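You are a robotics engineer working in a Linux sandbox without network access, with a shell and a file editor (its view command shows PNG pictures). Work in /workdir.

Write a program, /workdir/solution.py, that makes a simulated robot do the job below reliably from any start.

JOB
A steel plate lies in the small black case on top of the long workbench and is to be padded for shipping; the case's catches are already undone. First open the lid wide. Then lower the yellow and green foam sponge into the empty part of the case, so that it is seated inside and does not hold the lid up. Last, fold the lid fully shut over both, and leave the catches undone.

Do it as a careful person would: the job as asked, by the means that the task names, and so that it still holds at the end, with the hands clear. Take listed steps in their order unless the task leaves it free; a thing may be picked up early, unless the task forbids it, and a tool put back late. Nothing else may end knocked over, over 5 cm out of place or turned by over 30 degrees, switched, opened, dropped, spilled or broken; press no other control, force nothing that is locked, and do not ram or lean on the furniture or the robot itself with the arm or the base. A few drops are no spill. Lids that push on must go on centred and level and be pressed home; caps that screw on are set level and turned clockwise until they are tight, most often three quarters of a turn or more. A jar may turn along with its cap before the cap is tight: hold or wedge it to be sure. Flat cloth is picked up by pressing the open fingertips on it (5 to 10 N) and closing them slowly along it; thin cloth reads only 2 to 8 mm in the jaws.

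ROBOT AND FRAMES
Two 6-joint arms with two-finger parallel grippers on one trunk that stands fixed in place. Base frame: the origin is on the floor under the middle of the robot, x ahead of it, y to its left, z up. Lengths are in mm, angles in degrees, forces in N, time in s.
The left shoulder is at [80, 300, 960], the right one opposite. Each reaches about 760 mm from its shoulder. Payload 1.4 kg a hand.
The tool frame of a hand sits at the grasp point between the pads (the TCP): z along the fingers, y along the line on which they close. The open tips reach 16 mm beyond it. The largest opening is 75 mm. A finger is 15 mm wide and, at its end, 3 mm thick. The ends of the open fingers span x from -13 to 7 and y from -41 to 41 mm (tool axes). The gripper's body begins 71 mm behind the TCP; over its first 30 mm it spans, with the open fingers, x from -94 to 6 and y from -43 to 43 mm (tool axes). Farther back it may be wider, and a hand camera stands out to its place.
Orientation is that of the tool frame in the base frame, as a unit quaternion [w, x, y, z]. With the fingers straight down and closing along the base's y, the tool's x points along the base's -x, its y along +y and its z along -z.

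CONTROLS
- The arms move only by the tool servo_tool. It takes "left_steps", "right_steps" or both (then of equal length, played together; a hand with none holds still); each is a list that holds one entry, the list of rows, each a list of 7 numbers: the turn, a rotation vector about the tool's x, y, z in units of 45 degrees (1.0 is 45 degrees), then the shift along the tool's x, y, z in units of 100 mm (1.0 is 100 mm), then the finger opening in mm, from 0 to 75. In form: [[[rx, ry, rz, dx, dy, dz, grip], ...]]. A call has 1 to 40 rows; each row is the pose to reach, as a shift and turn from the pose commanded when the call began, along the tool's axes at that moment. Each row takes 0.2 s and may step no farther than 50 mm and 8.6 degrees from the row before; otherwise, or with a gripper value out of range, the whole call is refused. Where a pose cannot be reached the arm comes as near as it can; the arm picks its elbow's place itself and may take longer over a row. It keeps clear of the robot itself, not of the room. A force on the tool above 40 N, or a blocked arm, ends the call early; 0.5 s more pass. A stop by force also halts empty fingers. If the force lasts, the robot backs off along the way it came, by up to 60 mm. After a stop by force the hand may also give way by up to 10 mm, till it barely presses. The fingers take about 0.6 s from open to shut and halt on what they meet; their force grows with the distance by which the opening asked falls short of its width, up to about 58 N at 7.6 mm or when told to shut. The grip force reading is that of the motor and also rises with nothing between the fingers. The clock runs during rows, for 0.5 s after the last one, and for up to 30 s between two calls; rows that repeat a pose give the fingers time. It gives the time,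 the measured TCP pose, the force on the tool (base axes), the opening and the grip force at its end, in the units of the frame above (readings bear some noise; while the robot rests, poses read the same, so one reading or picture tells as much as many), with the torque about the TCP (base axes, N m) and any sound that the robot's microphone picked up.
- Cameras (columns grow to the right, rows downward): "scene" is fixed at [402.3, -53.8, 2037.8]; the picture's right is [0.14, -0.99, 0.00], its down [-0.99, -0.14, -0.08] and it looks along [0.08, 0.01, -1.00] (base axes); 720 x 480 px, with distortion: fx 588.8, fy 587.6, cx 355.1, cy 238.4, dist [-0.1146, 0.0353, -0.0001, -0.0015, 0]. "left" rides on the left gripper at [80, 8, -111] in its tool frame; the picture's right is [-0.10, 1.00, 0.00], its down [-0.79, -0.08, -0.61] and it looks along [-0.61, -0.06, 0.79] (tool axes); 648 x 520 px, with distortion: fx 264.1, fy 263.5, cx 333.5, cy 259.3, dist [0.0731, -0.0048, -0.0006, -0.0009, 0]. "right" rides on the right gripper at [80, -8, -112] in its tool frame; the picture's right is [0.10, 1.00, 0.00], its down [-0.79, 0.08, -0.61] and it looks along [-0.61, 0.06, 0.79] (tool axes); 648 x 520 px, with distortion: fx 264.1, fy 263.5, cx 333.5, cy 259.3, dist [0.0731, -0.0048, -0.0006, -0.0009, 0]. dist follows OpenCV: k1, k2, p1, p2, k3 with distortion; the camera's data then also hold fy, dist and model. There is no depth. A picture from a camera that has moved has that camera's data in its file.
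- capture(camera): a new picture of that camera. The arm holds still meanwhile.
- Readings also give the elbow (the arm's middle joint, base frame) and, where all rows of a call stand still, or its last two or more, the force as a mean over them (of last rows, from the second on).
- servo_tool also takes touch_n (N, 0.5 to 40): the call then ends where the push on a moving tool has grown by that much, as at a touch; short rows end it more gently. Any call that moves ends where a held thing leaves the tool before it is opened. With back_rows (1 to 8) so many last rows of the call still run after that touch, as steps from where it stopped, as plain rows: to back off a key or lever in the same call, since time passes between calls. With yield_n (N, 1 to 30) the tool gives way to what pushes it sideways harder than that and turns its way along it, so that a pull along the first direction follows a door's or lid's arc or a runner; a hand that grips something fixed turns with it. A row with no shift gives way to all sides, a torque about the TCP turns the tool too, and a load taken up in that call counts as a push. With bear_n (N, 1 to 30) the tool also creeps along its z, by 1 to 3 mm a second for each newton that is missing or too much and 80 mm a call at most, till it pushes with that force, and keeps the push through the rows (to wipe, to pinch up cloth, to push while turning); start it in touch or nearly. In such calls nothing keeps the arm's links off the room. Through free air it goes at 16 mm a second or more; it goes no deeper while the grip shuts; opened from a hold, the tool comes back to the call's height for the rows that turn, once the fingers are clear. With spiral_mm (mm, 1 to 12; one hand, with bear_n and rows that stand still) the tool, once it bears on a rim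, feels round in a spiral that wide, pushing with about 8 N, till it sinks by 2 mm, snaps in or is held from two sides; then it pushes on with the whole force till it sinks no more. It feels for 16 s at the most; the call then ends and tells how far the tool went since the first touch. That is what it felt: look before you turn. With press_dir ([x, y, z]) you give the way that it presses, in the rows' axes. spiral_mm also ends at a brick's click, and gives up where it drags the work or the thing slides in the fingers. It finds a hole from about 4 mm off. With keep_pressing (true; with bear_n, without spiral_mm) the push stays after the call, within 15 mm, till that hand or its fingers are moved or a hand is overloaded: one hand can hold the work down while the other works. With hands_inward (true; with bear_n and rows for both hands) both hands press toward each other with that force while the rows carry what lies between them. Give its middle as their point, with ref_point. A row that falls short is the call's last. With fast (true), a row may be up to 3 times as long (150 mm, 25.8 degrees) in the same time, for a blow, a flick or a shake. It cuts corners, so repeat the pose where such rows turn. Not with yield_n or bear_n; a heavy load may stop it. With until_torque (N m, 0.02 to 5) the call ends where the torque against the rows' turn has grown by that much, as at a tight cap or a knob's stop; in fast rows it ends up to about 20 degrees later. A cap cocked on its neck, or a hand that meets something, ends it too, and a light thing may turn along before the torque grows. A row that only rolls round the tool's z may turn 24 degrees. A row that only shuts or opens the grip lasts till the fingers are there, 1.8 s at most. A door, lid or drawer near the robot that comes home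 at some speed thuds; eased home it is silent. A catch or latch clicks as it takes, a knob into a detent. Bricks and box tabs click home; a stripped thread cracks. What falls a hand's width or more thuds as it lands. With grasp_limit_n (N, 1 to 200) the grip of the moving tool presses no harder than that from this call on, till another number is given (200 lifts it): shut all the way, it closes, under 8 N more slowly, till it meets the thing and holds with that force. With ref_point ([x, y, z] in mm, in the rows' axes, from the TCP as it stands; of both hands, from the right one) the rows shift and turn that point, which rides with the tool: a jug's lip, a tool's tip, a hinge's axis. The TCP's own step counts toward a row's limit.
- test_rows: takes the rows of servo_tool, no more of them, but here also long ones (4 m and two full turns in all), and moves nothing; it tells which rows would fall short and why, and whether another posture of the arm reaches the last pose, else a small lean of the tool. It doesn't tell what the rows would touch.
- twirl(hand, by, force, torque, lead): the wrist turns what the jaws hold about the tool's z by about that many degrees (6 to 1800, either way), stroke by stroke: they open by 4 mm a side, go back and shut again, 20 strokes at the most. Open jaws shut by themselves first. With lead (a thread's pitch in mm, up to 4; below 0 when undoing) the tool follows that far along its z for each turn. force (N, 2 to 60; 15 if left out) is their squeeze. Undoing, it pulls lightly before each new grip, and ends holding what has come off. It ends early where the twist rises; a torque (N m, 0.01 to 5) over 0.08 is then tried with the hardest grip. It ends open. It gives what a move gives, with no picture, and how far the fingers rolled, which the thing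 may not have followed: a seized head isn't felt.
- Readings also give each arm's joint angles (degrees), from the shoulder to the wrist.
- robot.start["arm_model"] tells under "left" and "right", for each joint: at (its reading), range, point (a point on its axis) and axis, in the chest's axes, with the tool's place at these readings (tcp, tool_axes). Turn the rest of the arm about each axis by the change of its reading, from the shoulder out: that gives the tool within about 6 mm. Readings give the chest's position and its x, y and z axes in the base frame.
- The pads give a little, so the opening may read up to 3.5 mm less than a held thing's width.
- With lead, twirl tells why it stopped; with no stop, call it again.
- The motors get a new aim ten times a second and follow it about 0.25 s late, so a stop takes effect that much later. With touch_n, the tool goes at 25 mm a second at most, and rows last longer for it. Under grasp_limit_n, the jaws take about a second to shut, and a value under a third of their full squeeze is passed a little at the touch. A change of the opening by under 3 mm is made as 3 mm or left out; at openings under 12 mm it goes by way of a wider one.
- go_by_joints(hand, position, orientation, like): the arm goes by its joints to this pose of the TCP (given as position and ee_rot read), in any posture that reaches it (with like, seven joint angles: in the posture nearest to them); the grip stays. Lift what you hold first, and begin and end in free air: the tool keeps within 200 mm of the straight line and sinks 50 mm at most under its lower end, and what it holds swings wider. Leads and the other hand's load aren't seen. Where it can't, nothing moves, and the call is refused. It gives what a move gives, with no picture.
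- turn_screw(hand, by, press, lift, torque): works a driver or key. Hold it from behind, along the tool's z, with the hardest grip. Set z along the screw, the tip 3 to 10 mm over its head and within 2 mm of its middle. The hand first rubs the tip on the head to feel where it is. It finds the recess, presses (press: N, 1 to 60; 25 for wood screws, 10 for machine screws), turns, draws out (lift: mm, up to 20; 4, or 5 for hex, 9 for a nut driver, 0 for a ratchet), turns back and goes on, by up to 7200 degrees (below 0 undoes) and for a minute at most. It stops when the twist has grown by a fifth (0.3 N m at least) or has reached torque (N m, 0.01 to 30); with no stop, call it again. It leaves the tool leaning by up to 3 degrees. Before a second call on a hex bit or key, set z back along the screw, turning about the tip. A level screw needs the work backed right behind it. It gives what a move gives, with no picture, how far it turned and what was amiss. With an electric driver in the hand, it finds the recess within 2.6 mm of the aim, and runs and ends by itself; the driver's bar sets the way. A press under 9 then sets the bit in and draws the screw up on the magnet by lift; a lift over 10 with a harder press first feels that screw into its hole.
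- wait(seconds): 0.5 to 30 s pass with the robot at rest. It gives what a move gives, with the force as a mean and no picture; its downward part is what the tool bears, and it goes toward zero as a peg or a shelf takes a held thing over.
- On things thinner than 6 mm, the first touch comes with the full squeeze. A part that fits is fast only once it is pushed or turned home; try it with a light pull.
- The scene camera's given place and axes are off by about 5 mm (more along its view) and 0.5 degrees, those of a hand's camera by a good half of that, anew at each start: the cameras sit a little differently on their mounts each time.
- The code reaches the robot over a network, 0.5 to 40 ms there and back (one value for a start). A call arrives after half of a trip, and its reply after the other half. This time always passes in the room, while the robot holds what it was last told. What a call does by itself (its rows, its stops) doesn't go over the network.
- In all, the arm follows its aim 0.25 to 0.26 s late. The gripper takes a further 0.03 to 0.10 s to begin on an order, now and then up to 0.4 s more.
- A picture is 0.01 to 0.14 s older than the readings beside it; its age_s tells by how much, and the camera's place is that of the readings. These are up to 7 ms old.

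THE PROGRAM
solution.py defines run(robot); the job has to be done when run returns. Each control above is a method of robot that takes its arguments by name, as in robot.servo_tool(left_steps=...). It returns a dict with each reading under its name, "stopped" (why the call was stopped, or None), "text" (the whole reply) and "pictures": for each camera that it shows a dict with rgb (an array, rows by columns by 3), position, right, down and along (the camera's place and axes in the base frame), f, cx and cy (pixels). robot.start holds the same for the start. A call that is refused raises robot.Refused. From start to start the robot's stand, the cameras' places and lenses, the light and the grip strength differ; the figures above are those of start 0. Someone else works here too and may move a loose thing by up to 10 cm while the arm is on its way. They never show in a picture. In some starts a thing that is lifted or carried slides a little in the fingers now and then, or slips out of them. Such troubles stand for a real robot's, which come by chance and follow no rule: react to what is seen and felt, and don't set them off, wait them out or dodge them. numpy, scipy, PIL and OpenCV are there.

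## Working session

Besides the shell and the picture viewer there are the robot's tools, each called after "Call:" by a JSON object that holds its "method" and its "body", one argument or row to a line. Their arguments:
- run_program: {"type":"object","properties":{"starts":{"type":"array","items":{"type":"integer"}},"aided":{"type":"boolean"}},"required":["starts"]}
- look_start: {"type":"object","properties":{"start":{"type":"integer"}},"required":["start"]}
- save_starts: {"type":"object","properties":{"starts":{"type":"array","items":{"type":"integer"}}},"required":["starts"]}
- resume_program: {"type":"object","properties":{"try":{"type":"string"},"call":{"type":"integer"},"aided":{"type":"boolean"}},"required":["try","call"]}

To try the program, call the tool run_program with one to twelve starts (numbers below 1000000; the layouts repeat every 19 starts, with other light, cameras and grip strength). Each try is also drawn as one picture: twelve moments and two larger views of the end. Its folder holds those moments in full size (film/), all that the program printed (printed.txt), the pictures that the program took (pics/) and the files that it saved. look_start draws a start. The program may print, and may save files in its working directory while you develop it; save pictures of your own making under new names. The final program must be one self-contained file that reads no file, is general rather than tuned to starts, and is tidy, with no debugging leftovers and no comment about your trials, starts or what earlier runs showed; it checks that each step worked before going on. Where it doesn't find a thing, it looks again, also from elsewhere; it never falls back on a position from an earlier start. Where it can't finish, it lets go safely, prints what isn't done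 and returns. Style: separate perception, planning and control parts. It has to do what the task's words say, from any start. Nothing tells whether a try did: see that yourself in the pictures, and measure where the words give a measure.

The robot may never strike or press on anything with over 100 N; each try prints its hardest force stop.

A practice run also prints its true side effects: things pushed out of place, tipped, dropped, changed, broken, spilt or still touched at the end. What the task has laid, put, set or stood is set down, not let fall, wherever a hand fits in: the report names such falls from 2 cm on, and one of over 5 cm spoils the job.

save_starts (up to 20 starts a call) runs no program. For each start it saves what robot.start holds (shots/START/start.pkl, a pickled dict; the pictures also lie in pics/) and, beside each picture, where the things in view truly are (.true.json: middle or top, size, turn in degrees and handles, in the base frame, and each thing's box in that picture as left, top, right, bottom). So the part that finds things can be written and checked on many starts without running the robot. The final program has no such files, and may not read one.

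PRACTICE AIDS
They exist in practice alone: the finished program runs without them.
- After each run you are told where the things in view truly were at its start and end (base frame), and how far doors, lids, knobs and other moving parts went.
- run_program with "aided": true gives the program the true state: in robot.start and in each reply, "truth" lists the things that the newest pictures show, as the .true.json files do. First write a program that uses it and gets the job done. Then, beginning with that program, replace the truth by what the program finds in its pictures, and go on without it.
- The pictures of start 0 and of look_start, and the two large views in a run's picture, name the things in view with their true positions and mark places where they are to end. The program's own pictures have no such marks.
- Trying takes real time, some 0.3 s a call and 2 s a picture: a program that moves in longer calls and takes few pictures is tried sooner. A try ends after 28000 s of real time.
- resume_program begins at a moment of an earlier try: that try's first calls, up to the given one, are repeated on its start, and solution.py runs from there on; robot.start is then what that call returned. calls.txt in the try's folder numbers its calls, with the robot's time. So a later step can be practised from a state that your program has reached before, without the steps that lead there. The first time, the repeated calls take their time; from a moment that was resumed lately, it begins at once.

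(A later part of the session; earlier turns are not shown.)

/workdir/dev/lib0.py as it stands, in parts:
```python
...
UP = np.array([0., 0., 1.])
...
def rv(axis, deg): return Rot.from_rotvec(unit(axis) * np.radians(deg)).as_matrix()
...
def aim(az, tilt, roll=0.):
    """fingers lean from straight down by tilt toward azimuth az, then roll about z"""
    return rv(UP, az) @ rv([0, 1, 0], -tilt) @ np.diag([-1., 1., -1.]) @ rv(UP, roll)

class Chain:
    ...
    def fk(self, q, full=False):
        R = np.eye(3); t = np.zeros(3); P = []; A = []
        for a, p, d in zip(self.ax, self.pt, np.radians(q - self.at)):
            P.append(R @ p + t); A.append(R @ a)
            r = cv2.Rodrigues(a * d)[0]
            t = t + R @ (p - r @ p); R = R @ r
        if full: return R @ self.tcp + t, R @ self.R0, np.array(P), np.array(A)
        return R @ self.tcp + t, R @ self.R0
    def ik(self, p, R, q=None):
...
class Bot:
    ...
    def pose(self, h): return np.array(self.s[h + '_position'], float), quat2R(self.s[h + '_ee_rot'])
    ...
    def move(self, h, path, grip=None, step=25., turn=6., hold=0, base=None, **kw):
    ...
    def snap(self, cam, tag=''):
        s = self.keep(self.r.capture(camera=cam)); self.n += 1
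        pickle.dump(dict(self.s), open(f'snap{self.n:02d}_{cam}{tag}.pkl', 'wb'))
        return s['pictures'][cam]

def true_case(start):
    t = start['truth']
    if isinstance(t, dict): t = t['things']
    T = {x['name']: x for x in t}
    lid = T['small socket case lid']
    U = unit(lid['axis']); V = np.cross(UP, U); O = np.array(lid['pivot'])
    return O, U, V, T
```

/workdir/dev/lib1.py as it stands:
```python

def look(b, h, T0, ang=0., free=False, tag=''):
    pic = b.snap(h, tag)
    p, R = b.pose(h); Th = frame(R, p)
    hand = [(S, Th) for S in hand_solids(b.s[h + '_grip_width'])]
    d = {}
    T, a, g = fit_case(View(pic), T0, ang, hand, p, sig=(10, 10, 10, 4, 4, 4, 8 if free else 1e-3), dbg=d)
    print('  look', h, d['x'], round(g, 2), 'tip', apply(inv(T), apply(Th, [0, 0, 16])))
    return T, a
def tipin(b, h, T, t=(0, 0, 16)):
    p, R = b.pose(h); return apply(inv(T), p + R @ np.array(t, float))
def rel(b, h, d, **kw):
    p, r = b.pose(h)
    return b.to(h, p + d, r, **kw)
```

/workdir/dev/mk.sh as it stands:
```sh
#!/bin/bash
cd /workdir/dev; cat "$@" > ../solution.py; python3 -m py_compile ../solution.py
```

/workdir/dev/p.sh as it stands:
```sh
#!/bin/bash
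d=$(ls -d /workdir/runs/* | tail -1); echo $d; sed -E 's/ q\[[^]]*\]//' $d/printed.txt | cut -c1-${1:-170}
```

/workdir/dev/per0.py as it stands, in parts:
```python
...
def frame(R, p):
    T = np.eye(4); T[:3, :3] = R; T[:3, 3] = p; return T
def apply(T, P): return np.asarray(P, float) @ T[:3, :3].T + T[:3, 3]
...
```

Call:
{"method": "resume_program", "body": {
  "try": "002_start0",
  "call": 14,
  "aided": true
}}

```text
start 0: the program ran to its end; ended at 40 s after 31 calls; force stops 0; side effects: bit case lid is still touched; picture: runs/005_start0/film.png
truly, at the start (base frame, mm): small socket case lid middle [580.0, -70.0, 969.0], turned to -0.0 degrees (shut 0.0, open 105.0); sponge middle [470.0, 140.0, 936.0]; oily rag middle [518.0, 280.0, 924.0], its own corners [[613.0, 382.0, 923.0], [417.0, 376.0, 925.0], [422.0, 179.0, 924.0], [619.0, 182.0, 923.0]], 100% lying open; small socket case right catch middle [428.0, 4.0, 953.0], turned to 80.0 degrees (shut 0.0, open 80.0); bench mat middle [492.0, -601.0, 920.0], its own corners [[624.0, -347.0, 923.0], [376.0, -347.0, 903.0], [377.0, -847.0, 892.0], [617.0, -848.0, 923.0]], 96% lying open; small socket case middle [571.0, -53.0, 939.0], turned -152.0 degrees; small socket case left catch middle [603.0, 97.0, 953.0], turned to 80.0 degrees (shut 0.0, open 80.0); steel plate middle [641.0, -38.0, 931.0], turned -62.0 degrees; nailer case left catch middle [546.0, -181.0, 540.0], turned to -0.0 degrees (shut 0.0, open 80.0); nailer case right catch middle [546.0, -459.0, 540.0], turned to -0.0 degrees (shut 0.0, open 80.0)
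truly, at the end (base frame, mm): small socket case lid middle [584.0, -68.0, 969.0], turned to -0.0 degrees (shut 0.0, open 105.0); sponge middle [470.0, 140.0, 936.0]; small socket case right catch middle [433.0, 7.0, 953.0], turned to 80.0 degrees (shut 0.0, open 80.0); small socket case left catch middle [608.0, 99.0, 953.0], turned to 80.0 degrees (shut 0.0, open 80.0); small socket case middle [575.0, -51.0, 939.0], turned -152.0 degrees; oily rag middle [518.0, 280.0, 924.0], its own corners [[613.0, 382.0, 923.0], [417.0, 376.0, 925.0], [422.0, 179.0, 924.0], [619.0, 182.0, 923.0]], 100% lying open; steel plate middle [645.0, -36.0, 931.0], turned -62.0 degrees; paper cut list middle [760.0, 310.0, 920.0], its own corners [[837.0, 469.0, 920.0], [625.0, 424.0, 920.0], [683.0, 151.0, 920.0], [895.0, 196.0, 920.0]], 100% lying open
truly, parts that move: small socket case lid turns from 0 (shut) to 105 (open) degrees: -0 at the start, -0 to -0 on the way, -0 at the end; small socket case right catch turns from 0 (shut) to 80 (open) degrees: 80 at the start, 80 to 80 on the way, 80 at the end; small socket case left catch turns from 0 (shut) to 80 (open) degrees: 80 at the start, 80 to 80 on the way, 80 at the end; nailer case left catch turns from 0 (shut) to 80 (open) degrees: -0 at the start, -0 to -0 on the way, -0 at the end; nailer case right catch turns from 0 (shut) to 80 (open) degrees: -0 at the start, -0 to -0 on the way, -0 at the end
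-0.0 case=[575.0, -51.0, 939.0],-152.0
    tip [-146.7  174.7   -8.2]
t30.8 right [409.3 -93.7 977. ] err [ 0.   0.  -2.8] [-0.2  0.2 -0.1] F[-5.0, -2.0, -2.8] g40.0/0.0 q[43.2, 5.0, 0.0, 156.8, -64.5, 106.2, -85.0]  lid=-0.0 case=[575.0, -51.0, 939.0],-152.0
    tip [-146.9  174.6   -8.1]
t31.7 right [409.4 -93.4 977.7] err [ 0.1  0.3 -2.3] [-0.5  0.6  0.1] F[-6.0, -2.6, -2.6] g40.0/0.1 q[43.2, 4.2, 0.0, 156.3, -62.5, 106.2, -85.0]  lid=-0.0 case=[575.0, -51.0, 939.0],-152.0
    tip [-146.9  174.8   -7.6]
t32.6 right [409.6 -93.4 978. ] err [ 0.2  0.  -2.7] [-0.5  0.4  0.1] F[-4.1, -1.5, -3.5] g40.1/0.3 q[43.1, 3.4, 0.0, 156.1, -60.9, 105.9, -85.0]  lid=-0.0 case=[575.0, -51.0, 939.0],-152.0
    tip [-147.   174.7   -7.4]
t33.5 right [409.8 -93.2 978.2] err [ 0.2  0.2 -2.8] [-0.4  0.4 -0. ] F[-3.1, -0.8, -3.3] g40.1/0.2 q[43.1, 2.8, 0.0, 155.7, -59.2, 105.9, -85.0]  lid=-0.0 case=[575.0, -51.0, 939.0],-152.0
    tip [-146.9  174.7   -7.4]
t34.4 right [409.7 -93.4 982.1] err [-0.1 -0.2  0.9] [ 0.2 -0.1  0. ] F[-2.7, 0.7, -3.8] g40.1/0.1 q[43.1, 1.8, 0.0, 155.5, -58.2, 105.9, -84.9]  lid=-0.0 case=[575.0, -51.0, 939.0],-152.0
    tip [-146.9  174.8   -3.4]
t35.3 right [410.  -93.3 982.4] err [ 0.3  0.1 -2.7] [-0.4  0.4 -0. ] F[-2.2, -1.0, -4.1] g40.1/0.3 q[43.0, 1.3, 0.0, 155.2, -56.8, 105.8, -84.9]  lid=-0.0 case=[575.0, -51.0, 939.0],-152.0
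    tip [-146.8  174.7   -3.2]
t36.3 right [409.9 -93.4 985.3] err [-0.1 -0.1 -0.1] [ 0.2 -0.1  0. ] F[-2.2, -0.3, -4.8] g40.1/0.3 q[43.0, 0.6, 0.0, 155.0, -56.1, 105.8, -84.8]  lid=-0.0 case=[575.0, -51.0, 939.0],-152.0
    tip [-146.8  174.8   -0.3]
t37.2 right [410.2 -93.9 989.2] err [ 0.3 -0.5  0.9] [0.1 0.  0. ] F[-2.2, 1.0, -2.9] g40.1/0.6 q[42.8, -0.5, 0.0, 154.7, -54.8, 105.5, -84.8]  lid=-0.0 case=[575.0, -51.0, 939.0],-152.0
    tip [-146.7  174.5    3.6]
t38.1 right [410.1 -93.9 995. ] err [-0.1  0.   2.8] [ 0.4 -0.4  0. ] F[-1.8, -0.3, -3.9] g40.1/0.0 q[42.8, -1.6, 0.0, 154.5, -54.0, 105.6, -84.8]  lid=-0.0 case=[575.0, -51.0, 939.0],-152.0
    tip [-146.5  174.9    9.6]
t39.0 right [410.5 -93.9 995.3] err [ 0.4  0.  -2.7] [-0.3  0.4  0. ] F[-1.6, -0.4, -4.2] g40.1/0.7 q[42.8, -2.1, 0.0, 154.1, -52.7, 105.5, -84.8]  lid=-0.0 case=[575.0, -51.0, 939.0],-152.0
    tip [-146.3  174.7    9.8]
t39.9 right [410.6 -93.8 996.2] err [ 0.1  0.1 -2.1] [-0.2  0.3  0. ] F[-1.1, -0.5, -3.4] g40.1/0.3 q[42.8, -2.5, 0.0, 153.9, -51.8, 105.5, -84.8]  lid=-0.0 case=[575.0, -51.0, 939.0],-152.0
    tip [-146.3  174.8   10.6]
```

```bash
cd /workdir; dev/p.sh
```

```text
/workdir/runs/005_start0
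t16.7 left [ 478.7  121.1 1056.8] err [  3.9  -2.2 -13.3] [0.6 1.2 0.6] F[-2.8, -0.9, -3.4] g0.0/44.5  lid=-0.0 case=[571.0, -53.0, 939.0],-152.0
  look right [ 0.1 -1.5  4.   2.9  0.3 -1.1  0. ] 0.95 tip [-184.2  169.4   27.6]
t17.7 right [ 378.4 -106.1  963.4] err [ 2.   2.2 -0.9] [-0.5 -0.2  0.4] F[1.5, -0.4, 2.9] g40.0/0.0  lid=-0.0 case=[571.0, -53.0, 939.0],-152.0
    tip [-182.3  175.9  -21.1]
t19.1 right [ 386.2 -103.7  967.3] err [-3.6 -1.8 -5.3] [-0.4  0.1 -0.1] F[-3.3, -2.0, -1.4] g40.0/0.1  lid=-0.0 case=[571.0, -53.0, 939.0],-152.0
    tip [-174.2  174.6  -17.3]
  look right [-1.1 -2.   4.5  3.   0.2 -1.3  0. ] 0.97 tip [-169.4  172.6    2.4]
t20.6 right [ 397.4 -100.3  974.4] err [ 0.  -1.1 -0.4] [ 0.2  0.  -0.2] F[-3.3, -1.3, 0.3] g40.0/0.1  lid=-0.0 case=[571.0, -53.0, 939.0],-152.0
    tip [-160.4  174.   -10.3]
t21.6 right [398.5 -99.4 976.3] err [-0.7 -0.   1.9] [ 0.2 -0.2 -0.1] F[-2.4, -1.3, 0.8] g40.0/0.1  lid=-0.0 case=[571.0, -53.0, 939.0],-152.0
    tip [-158.9  174.4   -8.4]
t22.5 right [400.9 -98.  978.1] err [0.6 0.5 1.8] [ 0.3 -0.2 -0.1] F[-3.1, -1.7, 0.6] g40.0/0.0  lid=-0.0 case=[571.0, -53.0, 939.0],-152.0
    tip [-156.   174.7   -6.6]
t23.4 right [402.6 -97.6 978.2] err [-0.1 -0.5  0.1] [0. 0. 0.] F[-2.9, -1.2, 2.3] g40.0/0.0  lid=-0.0 case=[571.0, -53.0, 939.0],-152.0
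    tip [-154.3  174.3   -6.5]
t24.3 right [404.3 -96.6 976.8] err [-0.1  0.1 -1.4] [-0.2  0.1  0.1] F[-1.7, -1.0, 0.6] g40.0/0.1  lid=-0.0 case=[571.0, -53.0, 939.0],-152.0
    tip [-152.4  174.3   -8. ]
t25.2 right [405.1 -96.8 976.8] err [-1.  -1.1 -0. ] [0. 0. 0.] F[-4.9, -2.5, 2.5] g39.8/0.1  lid=-0.0 case=[571.0, -53.0, 939.0],-152.0
    tip [-151.8  173.8   -8. ]
t26.1 right [405.3 -96.7 976.7] err [-1.6 -0.8 -0.1] [0. 0. 0.] F[-10.1, -5.2, 3.3] g39.8/0.1  lid=-0.0 case=[571.0, -53.0, 939.0],-152.0
    tip [-151.5  173.8   -8.1]
t27.0 right [405.7 -96.  976.5] err [-1.4 -0.2 -0.2] [0. 0. 0.] F[-10.0, -4.9, 2.7] g39.8/0.1  lid=-0.0 case=[572.0, -53.0, 939.0],-152.0
    tip [-150.9  174.2   -8.3]
t27.9 right [406.4 -95.5 976.5] err [-1.1 -0.4 -0. ] [0. 0. 0.] F[-9.5, -5.4, 2.2] g39.8/0.0  lid=-0.0 case=[573.0, -53.0, 939.0],-152.0
    tip [-150.   174.4   -8.3]
t28.9 right [408.3 -94.2 976.8] err [0.1 0.4 0.3] [-0.   0.1 -0.1] F[-9.2, -5.1, 2.8] g39.8/0.0  lid=-0.0 case=[574.0, -52.0, 939.0],-152.0
    tip [-147.8  174.6   -8.1]
  look right [ 3.3 -3.   4.5  3.1  0.4 -0.9 -0. ] 0.95 tip [-148.8  173.4   12. ]
t29.9 right [409.3 -93.7 976.8] err [ 1.   0.5 -3. ] [-0.1  0.2  0. ] F[-7.1, -2.9, -1.3] g39.8/0.1  lid=-0.0 case=[575.0, -51.0, 939.0],-152.0
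    tip [-146.7  174.7   -8.2]
t30.8 right [409.3 -93.7 977. ] err [ 0.   0.  -2.8] [-0.2  0.2 -0.1] F[-5.0, -2.0, -2.8] g40.0/0.0  lid=-0.0 case=[575.0, -51.0, 939.0],-152.0
    tip [-146.9  174.6   -8.1]
t31.7 right [409.4 -93.4 977.7] err [ 0.1  0.3 -2.3] [-0.5  0.6  0.1] F[-6.0, -2.6, -2.6] g40.0/0.1  lid=-0.0 case=[575.0, -51.0, 939.0],-152.0
    tip [-146.9  174.8   -7.6]
t32.6 right [409.6 -93.4 978. ] err [ 0.2  0.  -2.7] [-0.5  0.4  0.1] F[-4.1, -1.5, -3.5] g40.1/0.3  lid=-0.0 case=[575.0, -51.0, 939.0],-152.0
    tip [-147.   174.7   -7.4]
t33.5 right [409.8 -93.2 978.2] err [ 0.2  0.2 -2.8] [-0.4  0.4 -0. ] F[-3.1, -0.8, -3.3] g40.1/0.2  lid=-0.0 case=[575.0, -51.0, 939.0],-152.0
    tip [-146.9  174.7   -7.4]
t34.4 right [409.7 -93.4 982.1] err [-0.1 -0.2  0.9] [ 0.2 -0.1  0. ] F[-2.7, 0.7, -3.8] g40.1/0.1  lid=-0.0 case=[575.0, -51.0, 939.0],-152.0
    tip [-146.9  174.8   -3.4]
t35.3 right [410.  -93.3 982.4] err [ 0.3  0.1 -2.7] [-0.4  0.4 -0. ] F[-2.2, -1.0, -4.1] g40.1/0.3  lid=-0.0 case=[575.0, -51.0, 939.0],-152.0
    tip [-146.8  174.7   -3.2]
t36.3 right [409.9 -93.4 985.3] err [-0.1 -0.1 -0.1] [ 0.2 -0.1  0. ] F[-2.2, -0.3, -4.8] g40.1/0.3  lid=-0.0 case=[575.0, -51.0, 939.0],-152.0
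    tip [-146.8  174.8   -0.3]
t37.2 right [410.2 -93.9 989.2] err [ 0.3 -0.5  0.9] [0.1 0.  0. ] F[-2.2, 1.0, -2.9] g40.1/0.6  lid=-0.0 case=[575.0, -51.0, 939.0],-152.0
    tip [-146.7  174.5    3.6]
t38.1 right [410.1 -93.9 995. ] err [-0.1  0.   2.8] [ 0.4 -0.4  0. ] F[-1.8, -0.3, -3.9] g40.1/0.0  lid=-0.0 case=[575.0, -51.0, 939.0],-152.0
    tip [-146.5  174.9    9.6]
t39.0 right [410.5 -93.9 995.3] err [ 0.4  0.  -2.7] [-0.3  0.4  0. ] F[-1.6, -0.4, -4.2] g40.1/0.7  lid=-0.0 case=[575.0, -51.0, 939.0],-152.0
    tip [-146.3  174.7    9.8]
t39.9 right [410.6 -93.8 996.2] err [ 0.1  0.1 -2.1] [-0.2  0.3  0. ] F[-1.1, -0.5, -3.4] g40.1/0.3  lid=-0.0 case=[575.0, -51.0, 939.0],-152.0
    tip [-146.3  174.8   10.6]
```

```bash
cd /workdir/dev && tail -5 ../runs/005_start0/calls.txt; cat > e5.py <<'EOF'

def run(robot):
    b = Bot(robot)
    O, U, V, _ = true_case(robot.start)
    T0 = frame(np.array([U, V, UP]).T, O)
    h = 'right'
    T, _ = look(b, h, T0)
    t = np.array([-3, 20, 16.])
    for k in range(2):
        rel(b, h, 2 * U, hold=1); print('    tip', tipin(b, h, T, t))
    for k in range(12):
        rel(b, h, 3 * UP + 1.5 * U, hold=1); print('    tip', tipin(b, h, T, t))
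    b.snap('left'); b.snap('right')
EOF
./mk.sh lib0.py per0.py lib1.py e5.py
```

```text
41 38.1 s servo_tool
42 39.0 s servo_tool
43 39.9 s servo_tool
44 39.9 s capture
45 40.0 s capture
```

Call:
{"method": "resume_program", "body": {
  "try": "005_start0",
  "call": 41,
  "aided": true
}}

```text
start 0: the program ran to its end; ended at 51 s after 17 calls; force stops 0; side effects: bit case lid is still touched; picture: runs/006_start0/film.png
truly, at the start (base frame, mm): small socket case lid middle [580.0, -70.0, 969.0], turned to -0.0 degrees (shut 0.0, open 105.0); sponge middle [470.0, 140.0, 936.0]; oily rag middle [518.0, 280.0, 924.0], its own corners [[613.0, 382.0, 923.0], [417.0, 376.0, 925.0], [422.0, 179.0, 924.0], [619.0, 182.0, 923.0]], 100% lying open; small socket case right catch middle [428.0, 4.0, 953.0], turned to 80.0 degrees (shut 0.0, open 80.0); bench mat middle [492.0, -601.0, 920.0], its own corners [[624.0, -347.0, 923.0], [376.0, -347.0, 903.0], [377.0, -847.0, 892.0], [617.0, -848.0, 923.0]], 96% lying open; small socket case middle [571.0, -53.0, 939.0], turned -152.0 degrees; small socket case left catch middle [603.0, 97.0, 953.0], turned to 80.0 degrees (shut 0.0, open 80.0); steel plate middle [641.0, -38.0, 931.0], turned -62.0 degrees; nailer case left catch middle [546.0, -181.0, 540.0], turned to -0.0 degrees (shut 0.0, open 80.0); nailer case right catch middle [546.0, -459.0, 540.0], turned to -0.0 degrees (shut 0.0, open 80.0)
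truly, at the end (base frame, mm): small socket case lid middle [590.0, -66.0, 970.0], turned to 0.2 degrees (shut 0.0, open 105.0); sponge middle [470.0, 140.0, 936.0]; small socket case right catch middle [440.0, 11.0, 953.0], turned to 80.0 degrees (shut 0.0, open 80.0); small socket case left catch middle [616.0, 101.0, 953.0], turned to 80.0 degrees (shut 0.0, open 80.0); small socket case middle [581.0, -49.0, 939.0], turned -153.0 degrees; oily rag middle [518.0, 280.0, 924.0], its own corners [[613.0, 382.0, 923.0], [417.0, 376.0, 925.0], [422.0, 179.0, 924.0], [619.0, 182.0, 923.0]], 100% lying open; steel plate middle [651.0, -34.0, 931.0], turned -63.0 degrees; paper cut list middle [760.0, 310.0, 920.0], its own corners [[837.0, 469.0, 920.0], [625.0, 424.0, 920.0], [683.0, 151.0, 920.0], [895.0, 196.0, 920.0]], 100% lying open
truly, parts that move: small socket case lid turns from 0 (shut) to 105 (open) degrees: -0 at the start, -0 to 0.2 on the way, 0.2 at the end; small socket case right catch turns from 0 (shut) to 80 (open) degrees: 80 at the start, 80 to 80 on the way, 80 at the end; small socket case left catch turns from 0 (shut) to 80 (open) degrees: 80 at the start, 80 to 80 on the way, 80 at the end; nailer case left catch turns from 0 (shut) to 80 (open) degrees: -0 at the start, -0 to -0 on the way, -0 at the end; nailer case right catch turns from 0 (shut) to 80 (open) degrees: -0 at the start, -0 to -0 on the way, -0 at the end
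=[576.0, -51.0, 939.0],-152.0
    tip [-149.6  173.5    8.1]
t41.9 right [413.1 -92.3 995.2] err [ 0.3  0.5 -2.6] [-0.3  0.5  0.1] F[-7.6, -2.3, -1.5] g40.1/0.0 q[42.7, -1.6, 0.0, 153.2, -51.9, 105.6, -84.8]  lid=-0.0 case=[577.0, -50.0, 939.0],-153.0
    tip [-147.9  173.9    8.4]
t42.8 right [413.8 -91.6 995.6] err [-0.6  0.  -2.6] [-0.5  0.4 -0.1] F[-6.8, -3.0, -2.6] g40.1/0.7 q[42.7, -2.1, 0.0, 152.6, -50.1, 105.6, -84.7]  lid=-0.0 case=[578.0, -50.0, 939.0],-153.0
    tip [-147.1  174.1    8.6]
t43.7 right [414.3 -91.3 995.7] err [-0.8 -0.4 -2.9] [-0.5  0.5  0. ] F[-6.4, -3.8, -4.2] g40.1/0.9 q[42.7, -2.4, 0.0, 152.1, -48.6, 105.6, -84.7]  lid=-0.0 case=[578.0, -50.0, 939.0],-153.0
    tip [-146.8  174.1    8.5]
t44.6 right [414.6 -91.1 995.8] err [-1.  -0.5 -2.9] [-0.3  0.4 -0. ] F[-8.1, -3.1, -2.9] g40.2/0.5 q[42.7, -2.6, 0.0, 151.7, -47.6, 105.6, -84.7]  lid=-0.0 case=[578.0, -50.0, 939.0],-153.0
    tip [-146.6  174.1    8.5]
t45.5 right [416.3 -90.1 996.3] err [ 0.4  0.3 -2.5] [-0.4  0.6  0.1] F[-7.8, -2.1, -3.8] g40.2/0.9 q[42.6, -2.8, 0.0, 150.9, -45.9, 105.4, -84.7]  lid=-0.0 case=[580.0, -49.0, 939.0],-153.0
    tip [-144.9  174.2    8.9]
t46.4 right [416.7 -89.7 996.5] err [-0.9 -0.3 -2.8] [-0.2  0.4 -0.1] F[-7.8, -4.1, -4.1] g40.2/1.7 q[42.6, -3.1, 0.0, 150.3, -44.5, 105.5, -84.6]  lid=-0.0 case=[580.0, -49.0, 939.0],-153.0
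    tip [-144.6  174.4    9. ]
t47.3 right [417.  -89.6 996.7] err [-1.  -0.6 -2.8] [-0.3  0.3  0. ] F[-7.7, -2.6, -4.9] g40.3/1.7 q[42.5, -3.3, 0.0, 150.0, -43.6, 105.4, -84.6]  lid=-0.0 case=[580.0, -49.0, 939.0],-153.0
    tip [-144.4  174.3    9.1]
t48.2 right [417.9 -89.2 997. ] err [-0.4 -0.3 -2.7] [-0.5  0.8  0.1] F[-8.0, -2.2, -5.6] g40.3/1.8 q[42.5, -3.7, 0.0, 149.2, -41.3, 105.3, -84.5]  lid=-0.0 case=[580.0, -49.0, 939.0],-153.0
    tip [-143.8  174.2    9.2]
t49.2 right [418.7 -88.9 997.5] err [-0.5 -0.4 -2.5] [-0.1  0.4  0.1] F[-7.0, -1.2, -5.1] g40.3/2.0 q[42.3, -3.9, 0.0, 148.7, -40.1, 105.1, -84.4]  lid=0.0 case=[581.0, -49.0, 939.0],-153.0
    tip [-143.1  174.2    9.6]
t50.1 right [418.9 -88.8 997.9] err [-1.1 -0.6 -2.6] [-0.4  0.5 -0.1] F[-8.0, -0.2, -5.6] g40.3/2.0 q[42.3, -4.2, 0.0, 148.1, -38.7, 105.0, -84.3]  lid=0.1 case=[581.0, -49.0, 939.0],-153.0
    tip [-143.2  174.1    9.9]
t51.0 right [419.8 -88.2 998.3] err [-0.4 -0.1 -2.6] [-0.1  0.3 -0. ] F[-7.1, -2.8, -5.8] g40.3/2.0 q[42.3, -4.3, 0.0, 147.6, -37.8, 105.0, -84.3]  lid=0.2 case=[581.0, -49.0, 939.0],-153.0
    tip [-142.2  174.3   10.2]
```

```bash
cd /workdir/dev && tail -4 ../runs/006_start0/calls.txt; cat > e5.py <<'EOF'

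def run(robot):
    b = Bot(robot)
    O, U, V, _ = true_case(robot.start)
    T = frame(np.array([U, V, UP]).T, O)
    h = 'right'
    t = np.array([-3, 20, 16.])
    for k in range(12):
        rel(b, h, 4 * UP + 1. * U, hold=1); print('    tip', tipin(b, h, T, t), b.s[h + '_ft_torque'])
    b.snap('left'); b.snap('right')
    rel(b, h, -20 * U, hold=1); print('    tip', tipin(b, h, T, t))
    b.snap('left'); b.snap('right')
EOF
./mk.sh lib0.py per0.py lib1.py e5.py
```

```text
55 50.1 s servo_tool
56 51.0 s servo_tool
57 51.0 s capture
58 51.0 s capture
```

Call:
{"method": "resume_program", "body": {
  "try": "006_start0",
  "call": 58,
  "aided": true
}}

```text
start 0: the program crashed; ended at 63 s after 15 calls; force stops 0; side effects: none; picture: runs/007_start0/film.png
truly, at the start (base frame, mm): small socket case lid middle [580.0, -70.0, 969.0], turned to -0.0 degrees (shut 0.0, open 105.0); sponge middle [470.0, 140.0, 936.0]; oily rag middle [518.0, 280.0, 924.0], its own corners [[613.0, 382.0, 923.0], [417.0, 376.0, 925.0], [422.0, 179.0, 924.0], [619.0, 182.0, 923.0]], 100% lying open; small socket case right catch middle [428.0, 4.0, 953.0], turned to 80.0 degrees (shut 0.0, open 80.0); bench mat middle [492.0, -601.0, 920.0], its own corners [[624.0, -347.0, 923.0], [376.0, -347.0, 903.0], [377.0, -847.0, 892.0], [617.0, -848.0, 923.0]], 96% lying open; small socket case middle [571.0, -53.0, 939.0], turned -152.0 degrees; small socket case left catch middle [603.0, 97.0, 953.0], turned to 80.0 degrees (shut 0.0, open 80.0); steel plate middle [641.0, -38.0, 931.0], turned -62.0 degrees; nailer case left catch middle [546.0, -181.0, 540.0], turned to -0.0 degrees (shut 0.0, open 80.0); nailer case right catch middle [546.0,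 -459.0, 540.0], turned to -0.0 degrees (shut 0.0, open 80.0)
truly, at the end (base frame, mm): small socket case lid middle [594.0, -62.0, 969.0], turned to -0.0 degrees (shut 0.0, open 105.0); sponge middle [470.0, 140.0, 936.0]; small socket case top [594.0, -62.0, 925.0], turned -154.0 degrees; small socket case right catch middle [445.0, 17.0, 953.0], turned to 80.0 degrees (shut 0.0, open 80.0); small socket case left catch middle [623.0, 104.0, 953.0], turned to 80.0 degrees (shut 0.0, open 80.0); oily rag middle [518.0, 280.0, 924.0], its own corners [[613.0, 382.0, 923.0], [417.0, 376.0, 925.0], [422.0, 179.0, 924.0], [619.0, 182.0, 923.0]], 100% lying open; small socket case middle [586.0, -45.0, 939.0], turned -154.0 degrees; steel plate middle [656.0, -31.0, 931.0], turned -64.0 degrees; paper cut list middle [760.0, 310.0, 920.0], its own corners [[837.0, 469.0, 920.0], [625.0, 424.0, 920.0], [683.0, 151.0, 920.0], [895.0, 196.0, 920.0]], 100% lying open
truly, parts that move: small socket case lid turns from 0 (shut) to 105 (open) degrees: -0 at the start, -0 to 17.7 on the way, -0 at the end; small socket case right catch turns from 0 (shut) to 80 (open) degrees: 80 at the start, 80 to 80 on the way, 80 at the end; small socket case left catch turns from 0 (shut) to 80 (open) degrees: 80 at the start, 80 to 80 on the way, 80 at the end; nailer case left catch turns from 0 (shut) to 80 (open) degrees: -0 at the start, -0 to -0 on the way, -0 at the end; nailer case right catch turns from 0 (shut) to 80 (open) degrees: -0 at the start, -0 to -0 on the way, -0 at the end
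 g40.4/2.0 q[41.7, -8.9, 0.0, 142.6, -27.8, 105.2, -84.1]  lid=11.2 case=[583.0, -48.0, 939.0],-153.0
    tip [-148.6  167.    48. ] [-0.03, 0.15, 0.05]
t59.3 right [ 425.9  -90.3 1037.8] err [ 1.3 -0.3  4.4] [ 0.6 -0.5 -0.1] F[-6.0, -3.3, -5.0] g40.3/2.1 q[41.5, -9.4, 0.0, 141.6, -26.9, 105.1, -84.2]  lid=14.3 case=[585.0, -46.0, 939.0],-153.0
    tip [-146.3  166.3   56.5] [-0.07, 0.16, -0.06]
t60.2 right [ 426.3  -90.8 1040.8] err [-0.5 -1.  -1. ] [-0.2  0.  -0.3] F[-5.5, -3.1, -4.9] g40.3/1.5 q[41.5, -9.8, 0.0, 140.9, -25.8, 105.4, -84.1]  lid=15.4 case=[585.0, -46.0, 939.0],-153.0
    tip [-146.2  165.5   59.5] [-0.02, 0.13, 0.02]
t61.1 right [ 427.2  -90.8 1043.5] err [ 0.  -0.5 -1.3] [-0.1  0.3 -0. ] F[-6.3, -2.7, -5.7] g40.3/2.3 q[41.4, -9.9, 0.0, 140.1, -24.6, 105.4, -84.1]  lid=16.3 case=[585.0, -46.0, 939.0],-154.0
    tip [-145.5  165.1   62.1] [-0.06, 0.18, -0.03]
t62.0 right [ 428.3  -90.7 1047.4] err [ 0.2 -0.4 -0.1] [-0.1 -0.  -0.1] F[-5.9, -2.7, -5.5] g40.3/2.0 q[41.4, -10.1, 0.0, 139.2, -23.5, 105.4, -84.1]  lid=17.7 case=[586.0, -45.0, 939.0],-154.0
    tip [-144.5  164.6   66. ] [-0.05, 0.15, -0.05]
Traceback (most recent call last):
  File "solution.py", line 253, in run
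    rel(b, h, -20 * U, hold=1); print('    tip', tipin(b, h, T, t))
    ~~~^^^^^^^^^^^^^^^^^^^^^^^
  File "solution.py", line 242, in rel
    return b.to(h, p + d, r, **kw)
           ~~~~^^^^^^^^^^^^^^^^^^^
  File "solution.py", line 78, in to
    return self.move(h, [(np.array(p, float), self.pose(h)[1] if R is None else R)], **kw)
           ~~~~~~~~~^^^^^^^^^^^^^^^^^^^^^^^^^^^^^^^^^^^^^^^^^^^^^^^^^^^^^^^^^^^^^^^^^^^^^^
  File "solution.py", line 75, in move
    self.show(h, path[-1])
    ~~~~~~~~~^^^^^^^^^^^^^
  File "solution.py", line 82, in show
    print(f"t{s['t']:.1f} {h} {p} {e} F{s[h + '_wrist_force']} g{s[h + '_grip_width']}/{s[h + '_finger_force']} q{s[h + '_joint angles']}", self.truth())
                                                                                                                                            ~~~~~~~~~~^^
  File "solution.py", line 90, in truth
    if x['name'] == 'small socket case': o += f" case={x['centre']},{x['yaw']}"
                                                       ~^^^^^^^^^^
KeyError: 'centre'
```

```bash
cd /workdir; dev/p.sh | head -14
```

```text
/workdir/runs/007_start0
t52.0 right [ 420.1  -88.9 1003.3] err [-0.5 -0.9  0.9] [0. 0. 0.] F[-6.0, -2.3, -5.0] g40.3/1.6  lid=2.0 case=[581.0, -49.0, 939.0],-153.0
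    tip [-151.   170.3   21.9] [-0.06, 0.13, 0.0]
t52.9 right [ 420.2  -88.9 1005.7] err [-0.8 -0.5 -1.6] [-0.2  0.3  0. ] F[-6.8, -2.6, -5.8] g40.4/2.1  lid=2.7 case=[581.0, -49.0, 939.0],-153.0
    tip [-151.   170.2   24.3] [-0.05, 0.12, 0.01]
t53.8 right [ 420.7  -89.1 1009.4] err [-0.4 -0.7 -0.3] [0. 0. 0.] F[-8.1, -3.1, -5.6] g40.3/1.9  lid=4.1 case=[582.0, -49.0, 939.0],-153.0
    tip [-150.7  169.8   28. ] [-0.09, 0.16, -0.03]
t54.7 right [ 421.1  -89.9 1014.5] err [-0.5 -1.3  1.1] [ 0.1 -0.  -0. ] F[-8.3, -3.7, -4.9] g40.4/2.3  lid=5.9 case=[582.0, -49.0, 939.0],-153.0
    tip [-150.7  168.9   33.1] [-0.02, 0.14, 0.06]
t55.6 right [ 422.7  -89.1 1019.4] err [0.7 0.3 0.9] [ 0.  -0.1 -0.2] F[-5.4, -2.6, -5.0] g40.3/2.3  lid=7.7 case=[583.0, -48.0, 939.0],-153.0
    tip [-148.8  168.9   38. ] [-0.07, 0.18, 0.01]
t56.5 right [ 422.9  -89.8 1023.6] err [-0.7 -1.2  0.2] [ 0.1 -0.2 -0.3] F[-5.6, -3.0, -5.4] g40.3/1.7  lid=9.1 case=[583.0, -48.0, 939.0],-153.0
    tip [-148.9  168.1   42.2] [-0.01, 0.1, 0.02]
t57.4 right [ 423.3  -90.  1025.8] err [-0.5 -0.7 -1.8] [-0.1  0.3 -0. ] F[-6.3, -3.1, -5.0] g40.4/1.6  lid=10.0 case=[583.0, -48.0, 939.0],-153.0
```

```bash
cd /workdir/dev && python3 - <<'EOF'
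s=open('lib0.py').read()
s=s.replace("if x['name'] == 'small socket case': o","if x['name'] == 'small socket case' and 'centre' in x: o")
s=s.replace("T = {x['name']: x for x in t}","T = {x['name']: x for x in t if 'centre' in x}")
open('lib0.py','w').write(s)
EOF
cat > lib2.py <<'EOF'

class Bot2(Bot):
    def __init__(self, robot):
        super().__init__(robot)
        self.cmd = {h: self.pose(h) for h in ('left', 'right')}
        self.ch = {h: Chain(robot.start['arm_model'][h]) for h in ('left', 'right')}
    def q(self, h): return np.array(self.s[h + '_joint angles'])[self.ch[h].idx]
    def tau(self, h):
        x, R, P, A = self.ch[h].fk(self.q(h), True)
        return -(np.cross(A, (x - P) / 1000) @ self.s[h + '_wrist_force'] + A @ self.s[h + '_ft_torque'])
    def cmove(self, h, path, **kw):
        s = self.move(h, path, base=self.cmd[h], **kw)
        self.cmd[h] = (np.array(path[-1][0], float), path[-1][1])
        qc, e = self.ch[h].ik(*self.cmd[h], self.q(h))
        qm, e = self.ch[h].ik(*self.pose(h), self.q(h))
        self.log.append((h, self.cmd[h], {k: v for k, v in self.s.items() if k not in ('pictures', 'truth')}))
        with np.printoptions(precision=2):
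            print('      dq', qc - qm, 'tau', self.tau(h), 'fk', qm - self.q(h))
        pickle.dump(self.log, open('log.pkl', 'wb'))
        return s
    def cto(self, h, p, R, **kw): return self.cmove(h, [(np.array(p, float), R)], **kw)
EOF
cat > e6.py <<'EOF'

def run(robot):
    b = Bot2(robot)
    O, U, V, _ = true_case(robot.start)
    T0 = frame(np.array([U, V, UP]).T, O)
    for h in ('left', 'right'):
        p, R = b.pose(h)
        b.cto(h, [p[0], p[1], 1010], R, step=40)
    h = 'right'
    Rr = aim(28, 80, -90)
    b.cto(h, apply(T0, [-230, 150, 110]), Rr)
    b.cto(h, apply(T0, [-200, 175, 50]), Rr)
    h = 'left'
    c = np.array([-12, 0, 16.])
    R = aim(28 - 90, 42)
    b.cto(h, apply(T0, [0, 270, 100]), R, grip=0)
    b.cto(h, apply(T0, [0, 255, 50]) - R @ c, R)
    T, _ = look(b, h, T0)
    R = T[:3, :3] @ aim(-90, 42)
    b.cto(h, apply(T, [0, 238, 24]) - R @ c, R, step=5); print(tipin(b, h, T, c))
    T, _ = look(b, h, T0)
    bias = b.cmd[h][0] - b.pose(h)[0]
    p0 = apply(T, [0, 224, 9]) - R @ c
    b.cto(h, p0 + bias, R, step=4); print(tipin(b, h, T, c))
    q0, _ = b.ch[h].ik(*b.cmd[h], b.q(h))
    for d in (2, 4, 6, 8):
        b.cto(h, *b.ch[h].fk(q0 + [0, 0, 0, -d, 0, 0]), step=4, hold=1); print(tipin(b, h, T, c))
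    look(b, h, T0)
    for a in (1, 2, 4, 6, 9, 12, 15):
        p = apply(T, rv([1, 0, 0], a) @ [0, 224, 9]) - R @ c
        q, _ = b.ch[h].ik(p + bias, R, b.q(h))
        b.cto(h, *b.ch[h].fk(q + [0, 0, 0, -8, 0, 0]), step=4, hold=1); print(rv([1, 0, 0], -a) @ tipin(b, h, T, c))
    look(b, h, T0, 12, True); look(b, 'right', T0, 12, True); b.snap('scene')
EOF
./mk.sh lib0.py per0.py lib1.py lib2.py e6.py
```

```text
(no output)
```

Call:
{"method": "run_program", "body": {
  "starts": [0],
  "aided": true
}}

```text
start 0: the program ran to its end; ended at 31 s after 25 calls; force stops 0; side effects: none; picture: runs/008_start0/film.png
truly, at the start (base frame, mm): small socket case lid middle [580.0, -70.0, 969.0], turned to -0.0 degrees (shut 0.0, open 105.0); sponge middle [470.0, 140.0, 936.0]; oily rag middle [518.0, 280.0, 924.0], its own corners [[613.0, 382.0, 923.0], [417.0, 376.0, 925.0], [422.0, 179.0, 924.0], [619.0, 182.0, 923.0]], 100% lying open; small socket case right catch middle [428.0, 4.0, 953.0], turned to 80.0 degrees (shut 0.0, open 80.0); bench mat middle [492.0, -601.0, 920.0], its own corners [[624.0, -347.0, 923.0], [376.0, -347.0, 903.0], [377.0, -847.0, 892.0], [617.0, -848.0, 923.0]], 96% lying open; small socket case middle [571.0, -53.0, 939.0], turned -152.0 degrees; small socket case left catch middle [603.0, 97.0, 953.0], turned to 80.0 degrees (shut 0.0, open 80.0); steel plate middle [641.0, -38.0, 931.0], turned -62.0 degrees; nailer case left catch middle [546.0, -181.0, 540.0], turned to -0.0 degrees (shut 0.0, open 80.0); nailer case right catch middle [546.0, -459.0, 540.0], turned to -0.0 degrees (shut 0.0, open 80.0)
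truly, at the end (base frame, mm): small socket case lid middle [580.0, -70.0, 969.0], turned to -0.0 degrees (shut 0.0, open 105.0); sponge middle [470.0, 140.0, 936.0]; small socket case left catch middle [603.0, 97.0, 953.0], turned to 80.0 degrees (shut 0.0, open 80.0); small socket case right catch middle [429.0, 4.0, 953.0], turned to 80.0 degrees (shut 0.0, open 80.0); small socket case middle [571.0, -53.0, 939.0], turned -152.0 degrees; steel plate middle [641.0, -38.0, 931.0], turned -62.0 degrees; oily rag middle [518.0, 280.0, 924.0], its own corners [[613.0, 382.0, 923.0], [417.0, 376.0, 925.0], [422.0, 179.0, 924.0], [619.0, 182.0, 923.0]], 100% lying open; paper cut list middle [760.0, 310.0, 920.0], its own corners [[837.0, 469.0, 920.0], [625.0, 424.0, 920.0], [683.0, 151.0, 920.0], [895.0, 196.0, 920.0]], 100% lying open; degreaser spray can middle [938.0, 45.0, 1020.0], turned -19.0 degrees; degreaser spray can middle [939.0, -39.0, 1020.0], turned -114.0 degrees; marking spray can middle [939.0, 129.0, 1020.0], turned -155.0 degrees; sheathing tape roll middle [944.0, -30.0, 1201.0], turned -90.0 degrees; fuel stabilizer bottle middle [941.0, -149.0, 1027.0], turned -111.0 degrees; primer spray can middle [941.0, 218.0, 1020.0], turned -63.0 degrees
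truly, parts that move: small socket case lid turns from 0 (shut) to 105 (open) degrees: -0 at the start, -0 to -0 on the way, -0 at the end; small socket case right catch turns from 0 (shut) to 80 (open) degrees: 80 at the start, 80 to 80 on the way, 80 at the end; small socket case left catch turns from 0 (shut) to 80 (open) degrees: 80 at the start, 80 to 80 on the way, 80 at the end; nailer case left catch turns from 0 (shut) to 80 (open) degrees: -0 at the start, -0 to -0 on the way, -0 at the end; nailer case right catch turns from 0 (shut) to 80 (open) degrees: -0 at the start, -0 to -0 on the way, -0 at the end
533.4  42.8 983. ] err [ -9.8  17.3 -12.5] [3.2 3.9 1.8] F[-8.3, 5.4, -2.0] g0.0/44.1 q[23.7, 31.9, 0.0, 71.5, 35.5, 67.4, -27.3]  lid=-0.0 case=[571.0, -53.0, 939.0],-152.0
      dq [ 0.71  0.19 -0.31 -4.82 -1.75  0.15] tau [ 0.39 -0.79 -2.7  -2.21  0.   -0.18] fk [ 0.02 -0.05  0.03 -0.02  0.07  0.03]
[ 16.4 220.7  10.3]
t24.3 left [534.1  43.1 986.2] err [ -9.2  17.7 -13.3] [3.2 3.8 1.8] F[-6.4, 5.5, -1.9] g0.0/44.8 q[23.7, 31.9, 0.0, 70.8, 36.1, 67.4, -27.3]  lid=-0.0 case=[571.0, -53.0, 939.0],-152.0
      dq [ 0.79  0.19 -0.52 -4.51 -1.7   0.19] tau [ 0.92 -0.81 -2.36 -1.92 -0.17 -0.12] fk [-0.05 -0.01 -0.02 -0.01  0.03 -0.01]
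[ 17.1 220.8   9.7]
t25.4 left [535.4  43.6 994. ] err [ -8.2  18.5 -13.3] [3.4 3.8 2. ] F[-1.6, 5.5, -0.4] g0.0/44.0 q[23.6, 32.2, 0.0, 68.4, 38.2, 67.7, -27.3]  lid=-0.0 case=[571.0, -53.0, 939.0],-152.0
      dq [ 0.84 -0.03 -0.08 -4.86 -1.94  0.19] tau [ 2.16 -0.17 -0.93 -0.88 -0.59  0.06] fk [ 0.02  0.11 -0.13  0.11 -0.02  0.01]
[ 18.4 221.1   9.8]
t26.5 left [ 542.1   28.1 1012.7] err [-1.9  3.6 -2.4] [1.  0.9 0.3] F[-5.3, 2.7, -1.5] g0.0/44.5 q[24.5, 32.8, 0.0, 65.3, 37.2, 66.5, -27.3]  lid=-0.0 case=[571.0, -53.0, 939.0],-152.0
      dq [ 0.08 -0.25  0.68 -1.79 -0.57  0.27] tau [-0.07 -0.61 -1.71 -1.48  0.02 -0.21] fk [-0.08  0.05 -0.06 -0.02 -0.16 -0.03]
[ 16.  205.7  23. ]
t27.9 left [ 547.5   24.5 1029.7] err [2.6 1.4 3. ] [ 0.4 -0.6  0.2] F[-2.1, 1.0, -1.3] g0.0/44.6 q[24.5, 33.5, 0.0, 61.2, 38.8, 66.3, -27.3]  lid=-0.0 case=[571.0, -53.0, 939.0],-152.0
      dq [ 0.07 -0.25  0.99 -0.49 -0.51  0.34] tau [-0.07 -0.46 -0.78 -0.55 -0.03  0.  ] fk [ 0.03  0.1  -0.12  0.14  0.04 -0.02]
[ 18.7 203.   30.3]
t29.2 left [ 547.4   23.3 1041.1] err [1.4 2.1 2.8] [ 0.3 -0.6  0.1] F[-5.9, 2.8, -3.8] g0.0/44.7 q[24.6, 34.3, 0.0, 57.3, 41.9, 66.3, -27.2]  lid=-0.0 case=[571.0, -53.0, 939.0],-152.0
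      dq [ 0.13  0.15  0.29 -0.18 -0.34  0.4 ] tau [-0.27 -1.4  -2.26 -1.67  0.04 -0.09] fk [ 0.02  0.03  0.03 -0.01 -0.04 -0.04]
[ 17.9 205.3  31.1]
t30.5 left [ 548.8   20.4 1053.4] err [1.3 1.6 3.7] [ 0.2 -0.6  0.1] F[-6.2, 2.9, -4.0] g0.0/44.7 q[24.8, 36.0, 0.0, 51.7, 45.7, 66.3, -27.1]  lid=-0.0 case=[571.0, -53.0, 939.0],-152.0
      dq [ 0.11 -0.04  0.81 -0.49 -0.27  0.35] tau [-0.34 -1.42 -2.27 -1.77  0.07 -0.08] fk [ 0.03  0.12 -0.12  0.08  0.01  0.06]
[ 17.5 206.3  33. ]
  look left [ 0.5  1.9  6.8 -1.7 -2.7 -0.3 -1.9] 0.27 tip [ 14.4 191.5  77.9]
  look right [ 1.3  0.3  6.2  2.   2.1 -1.  -5. ] 0.59 tip [-184.3  176.2   43.9]
```

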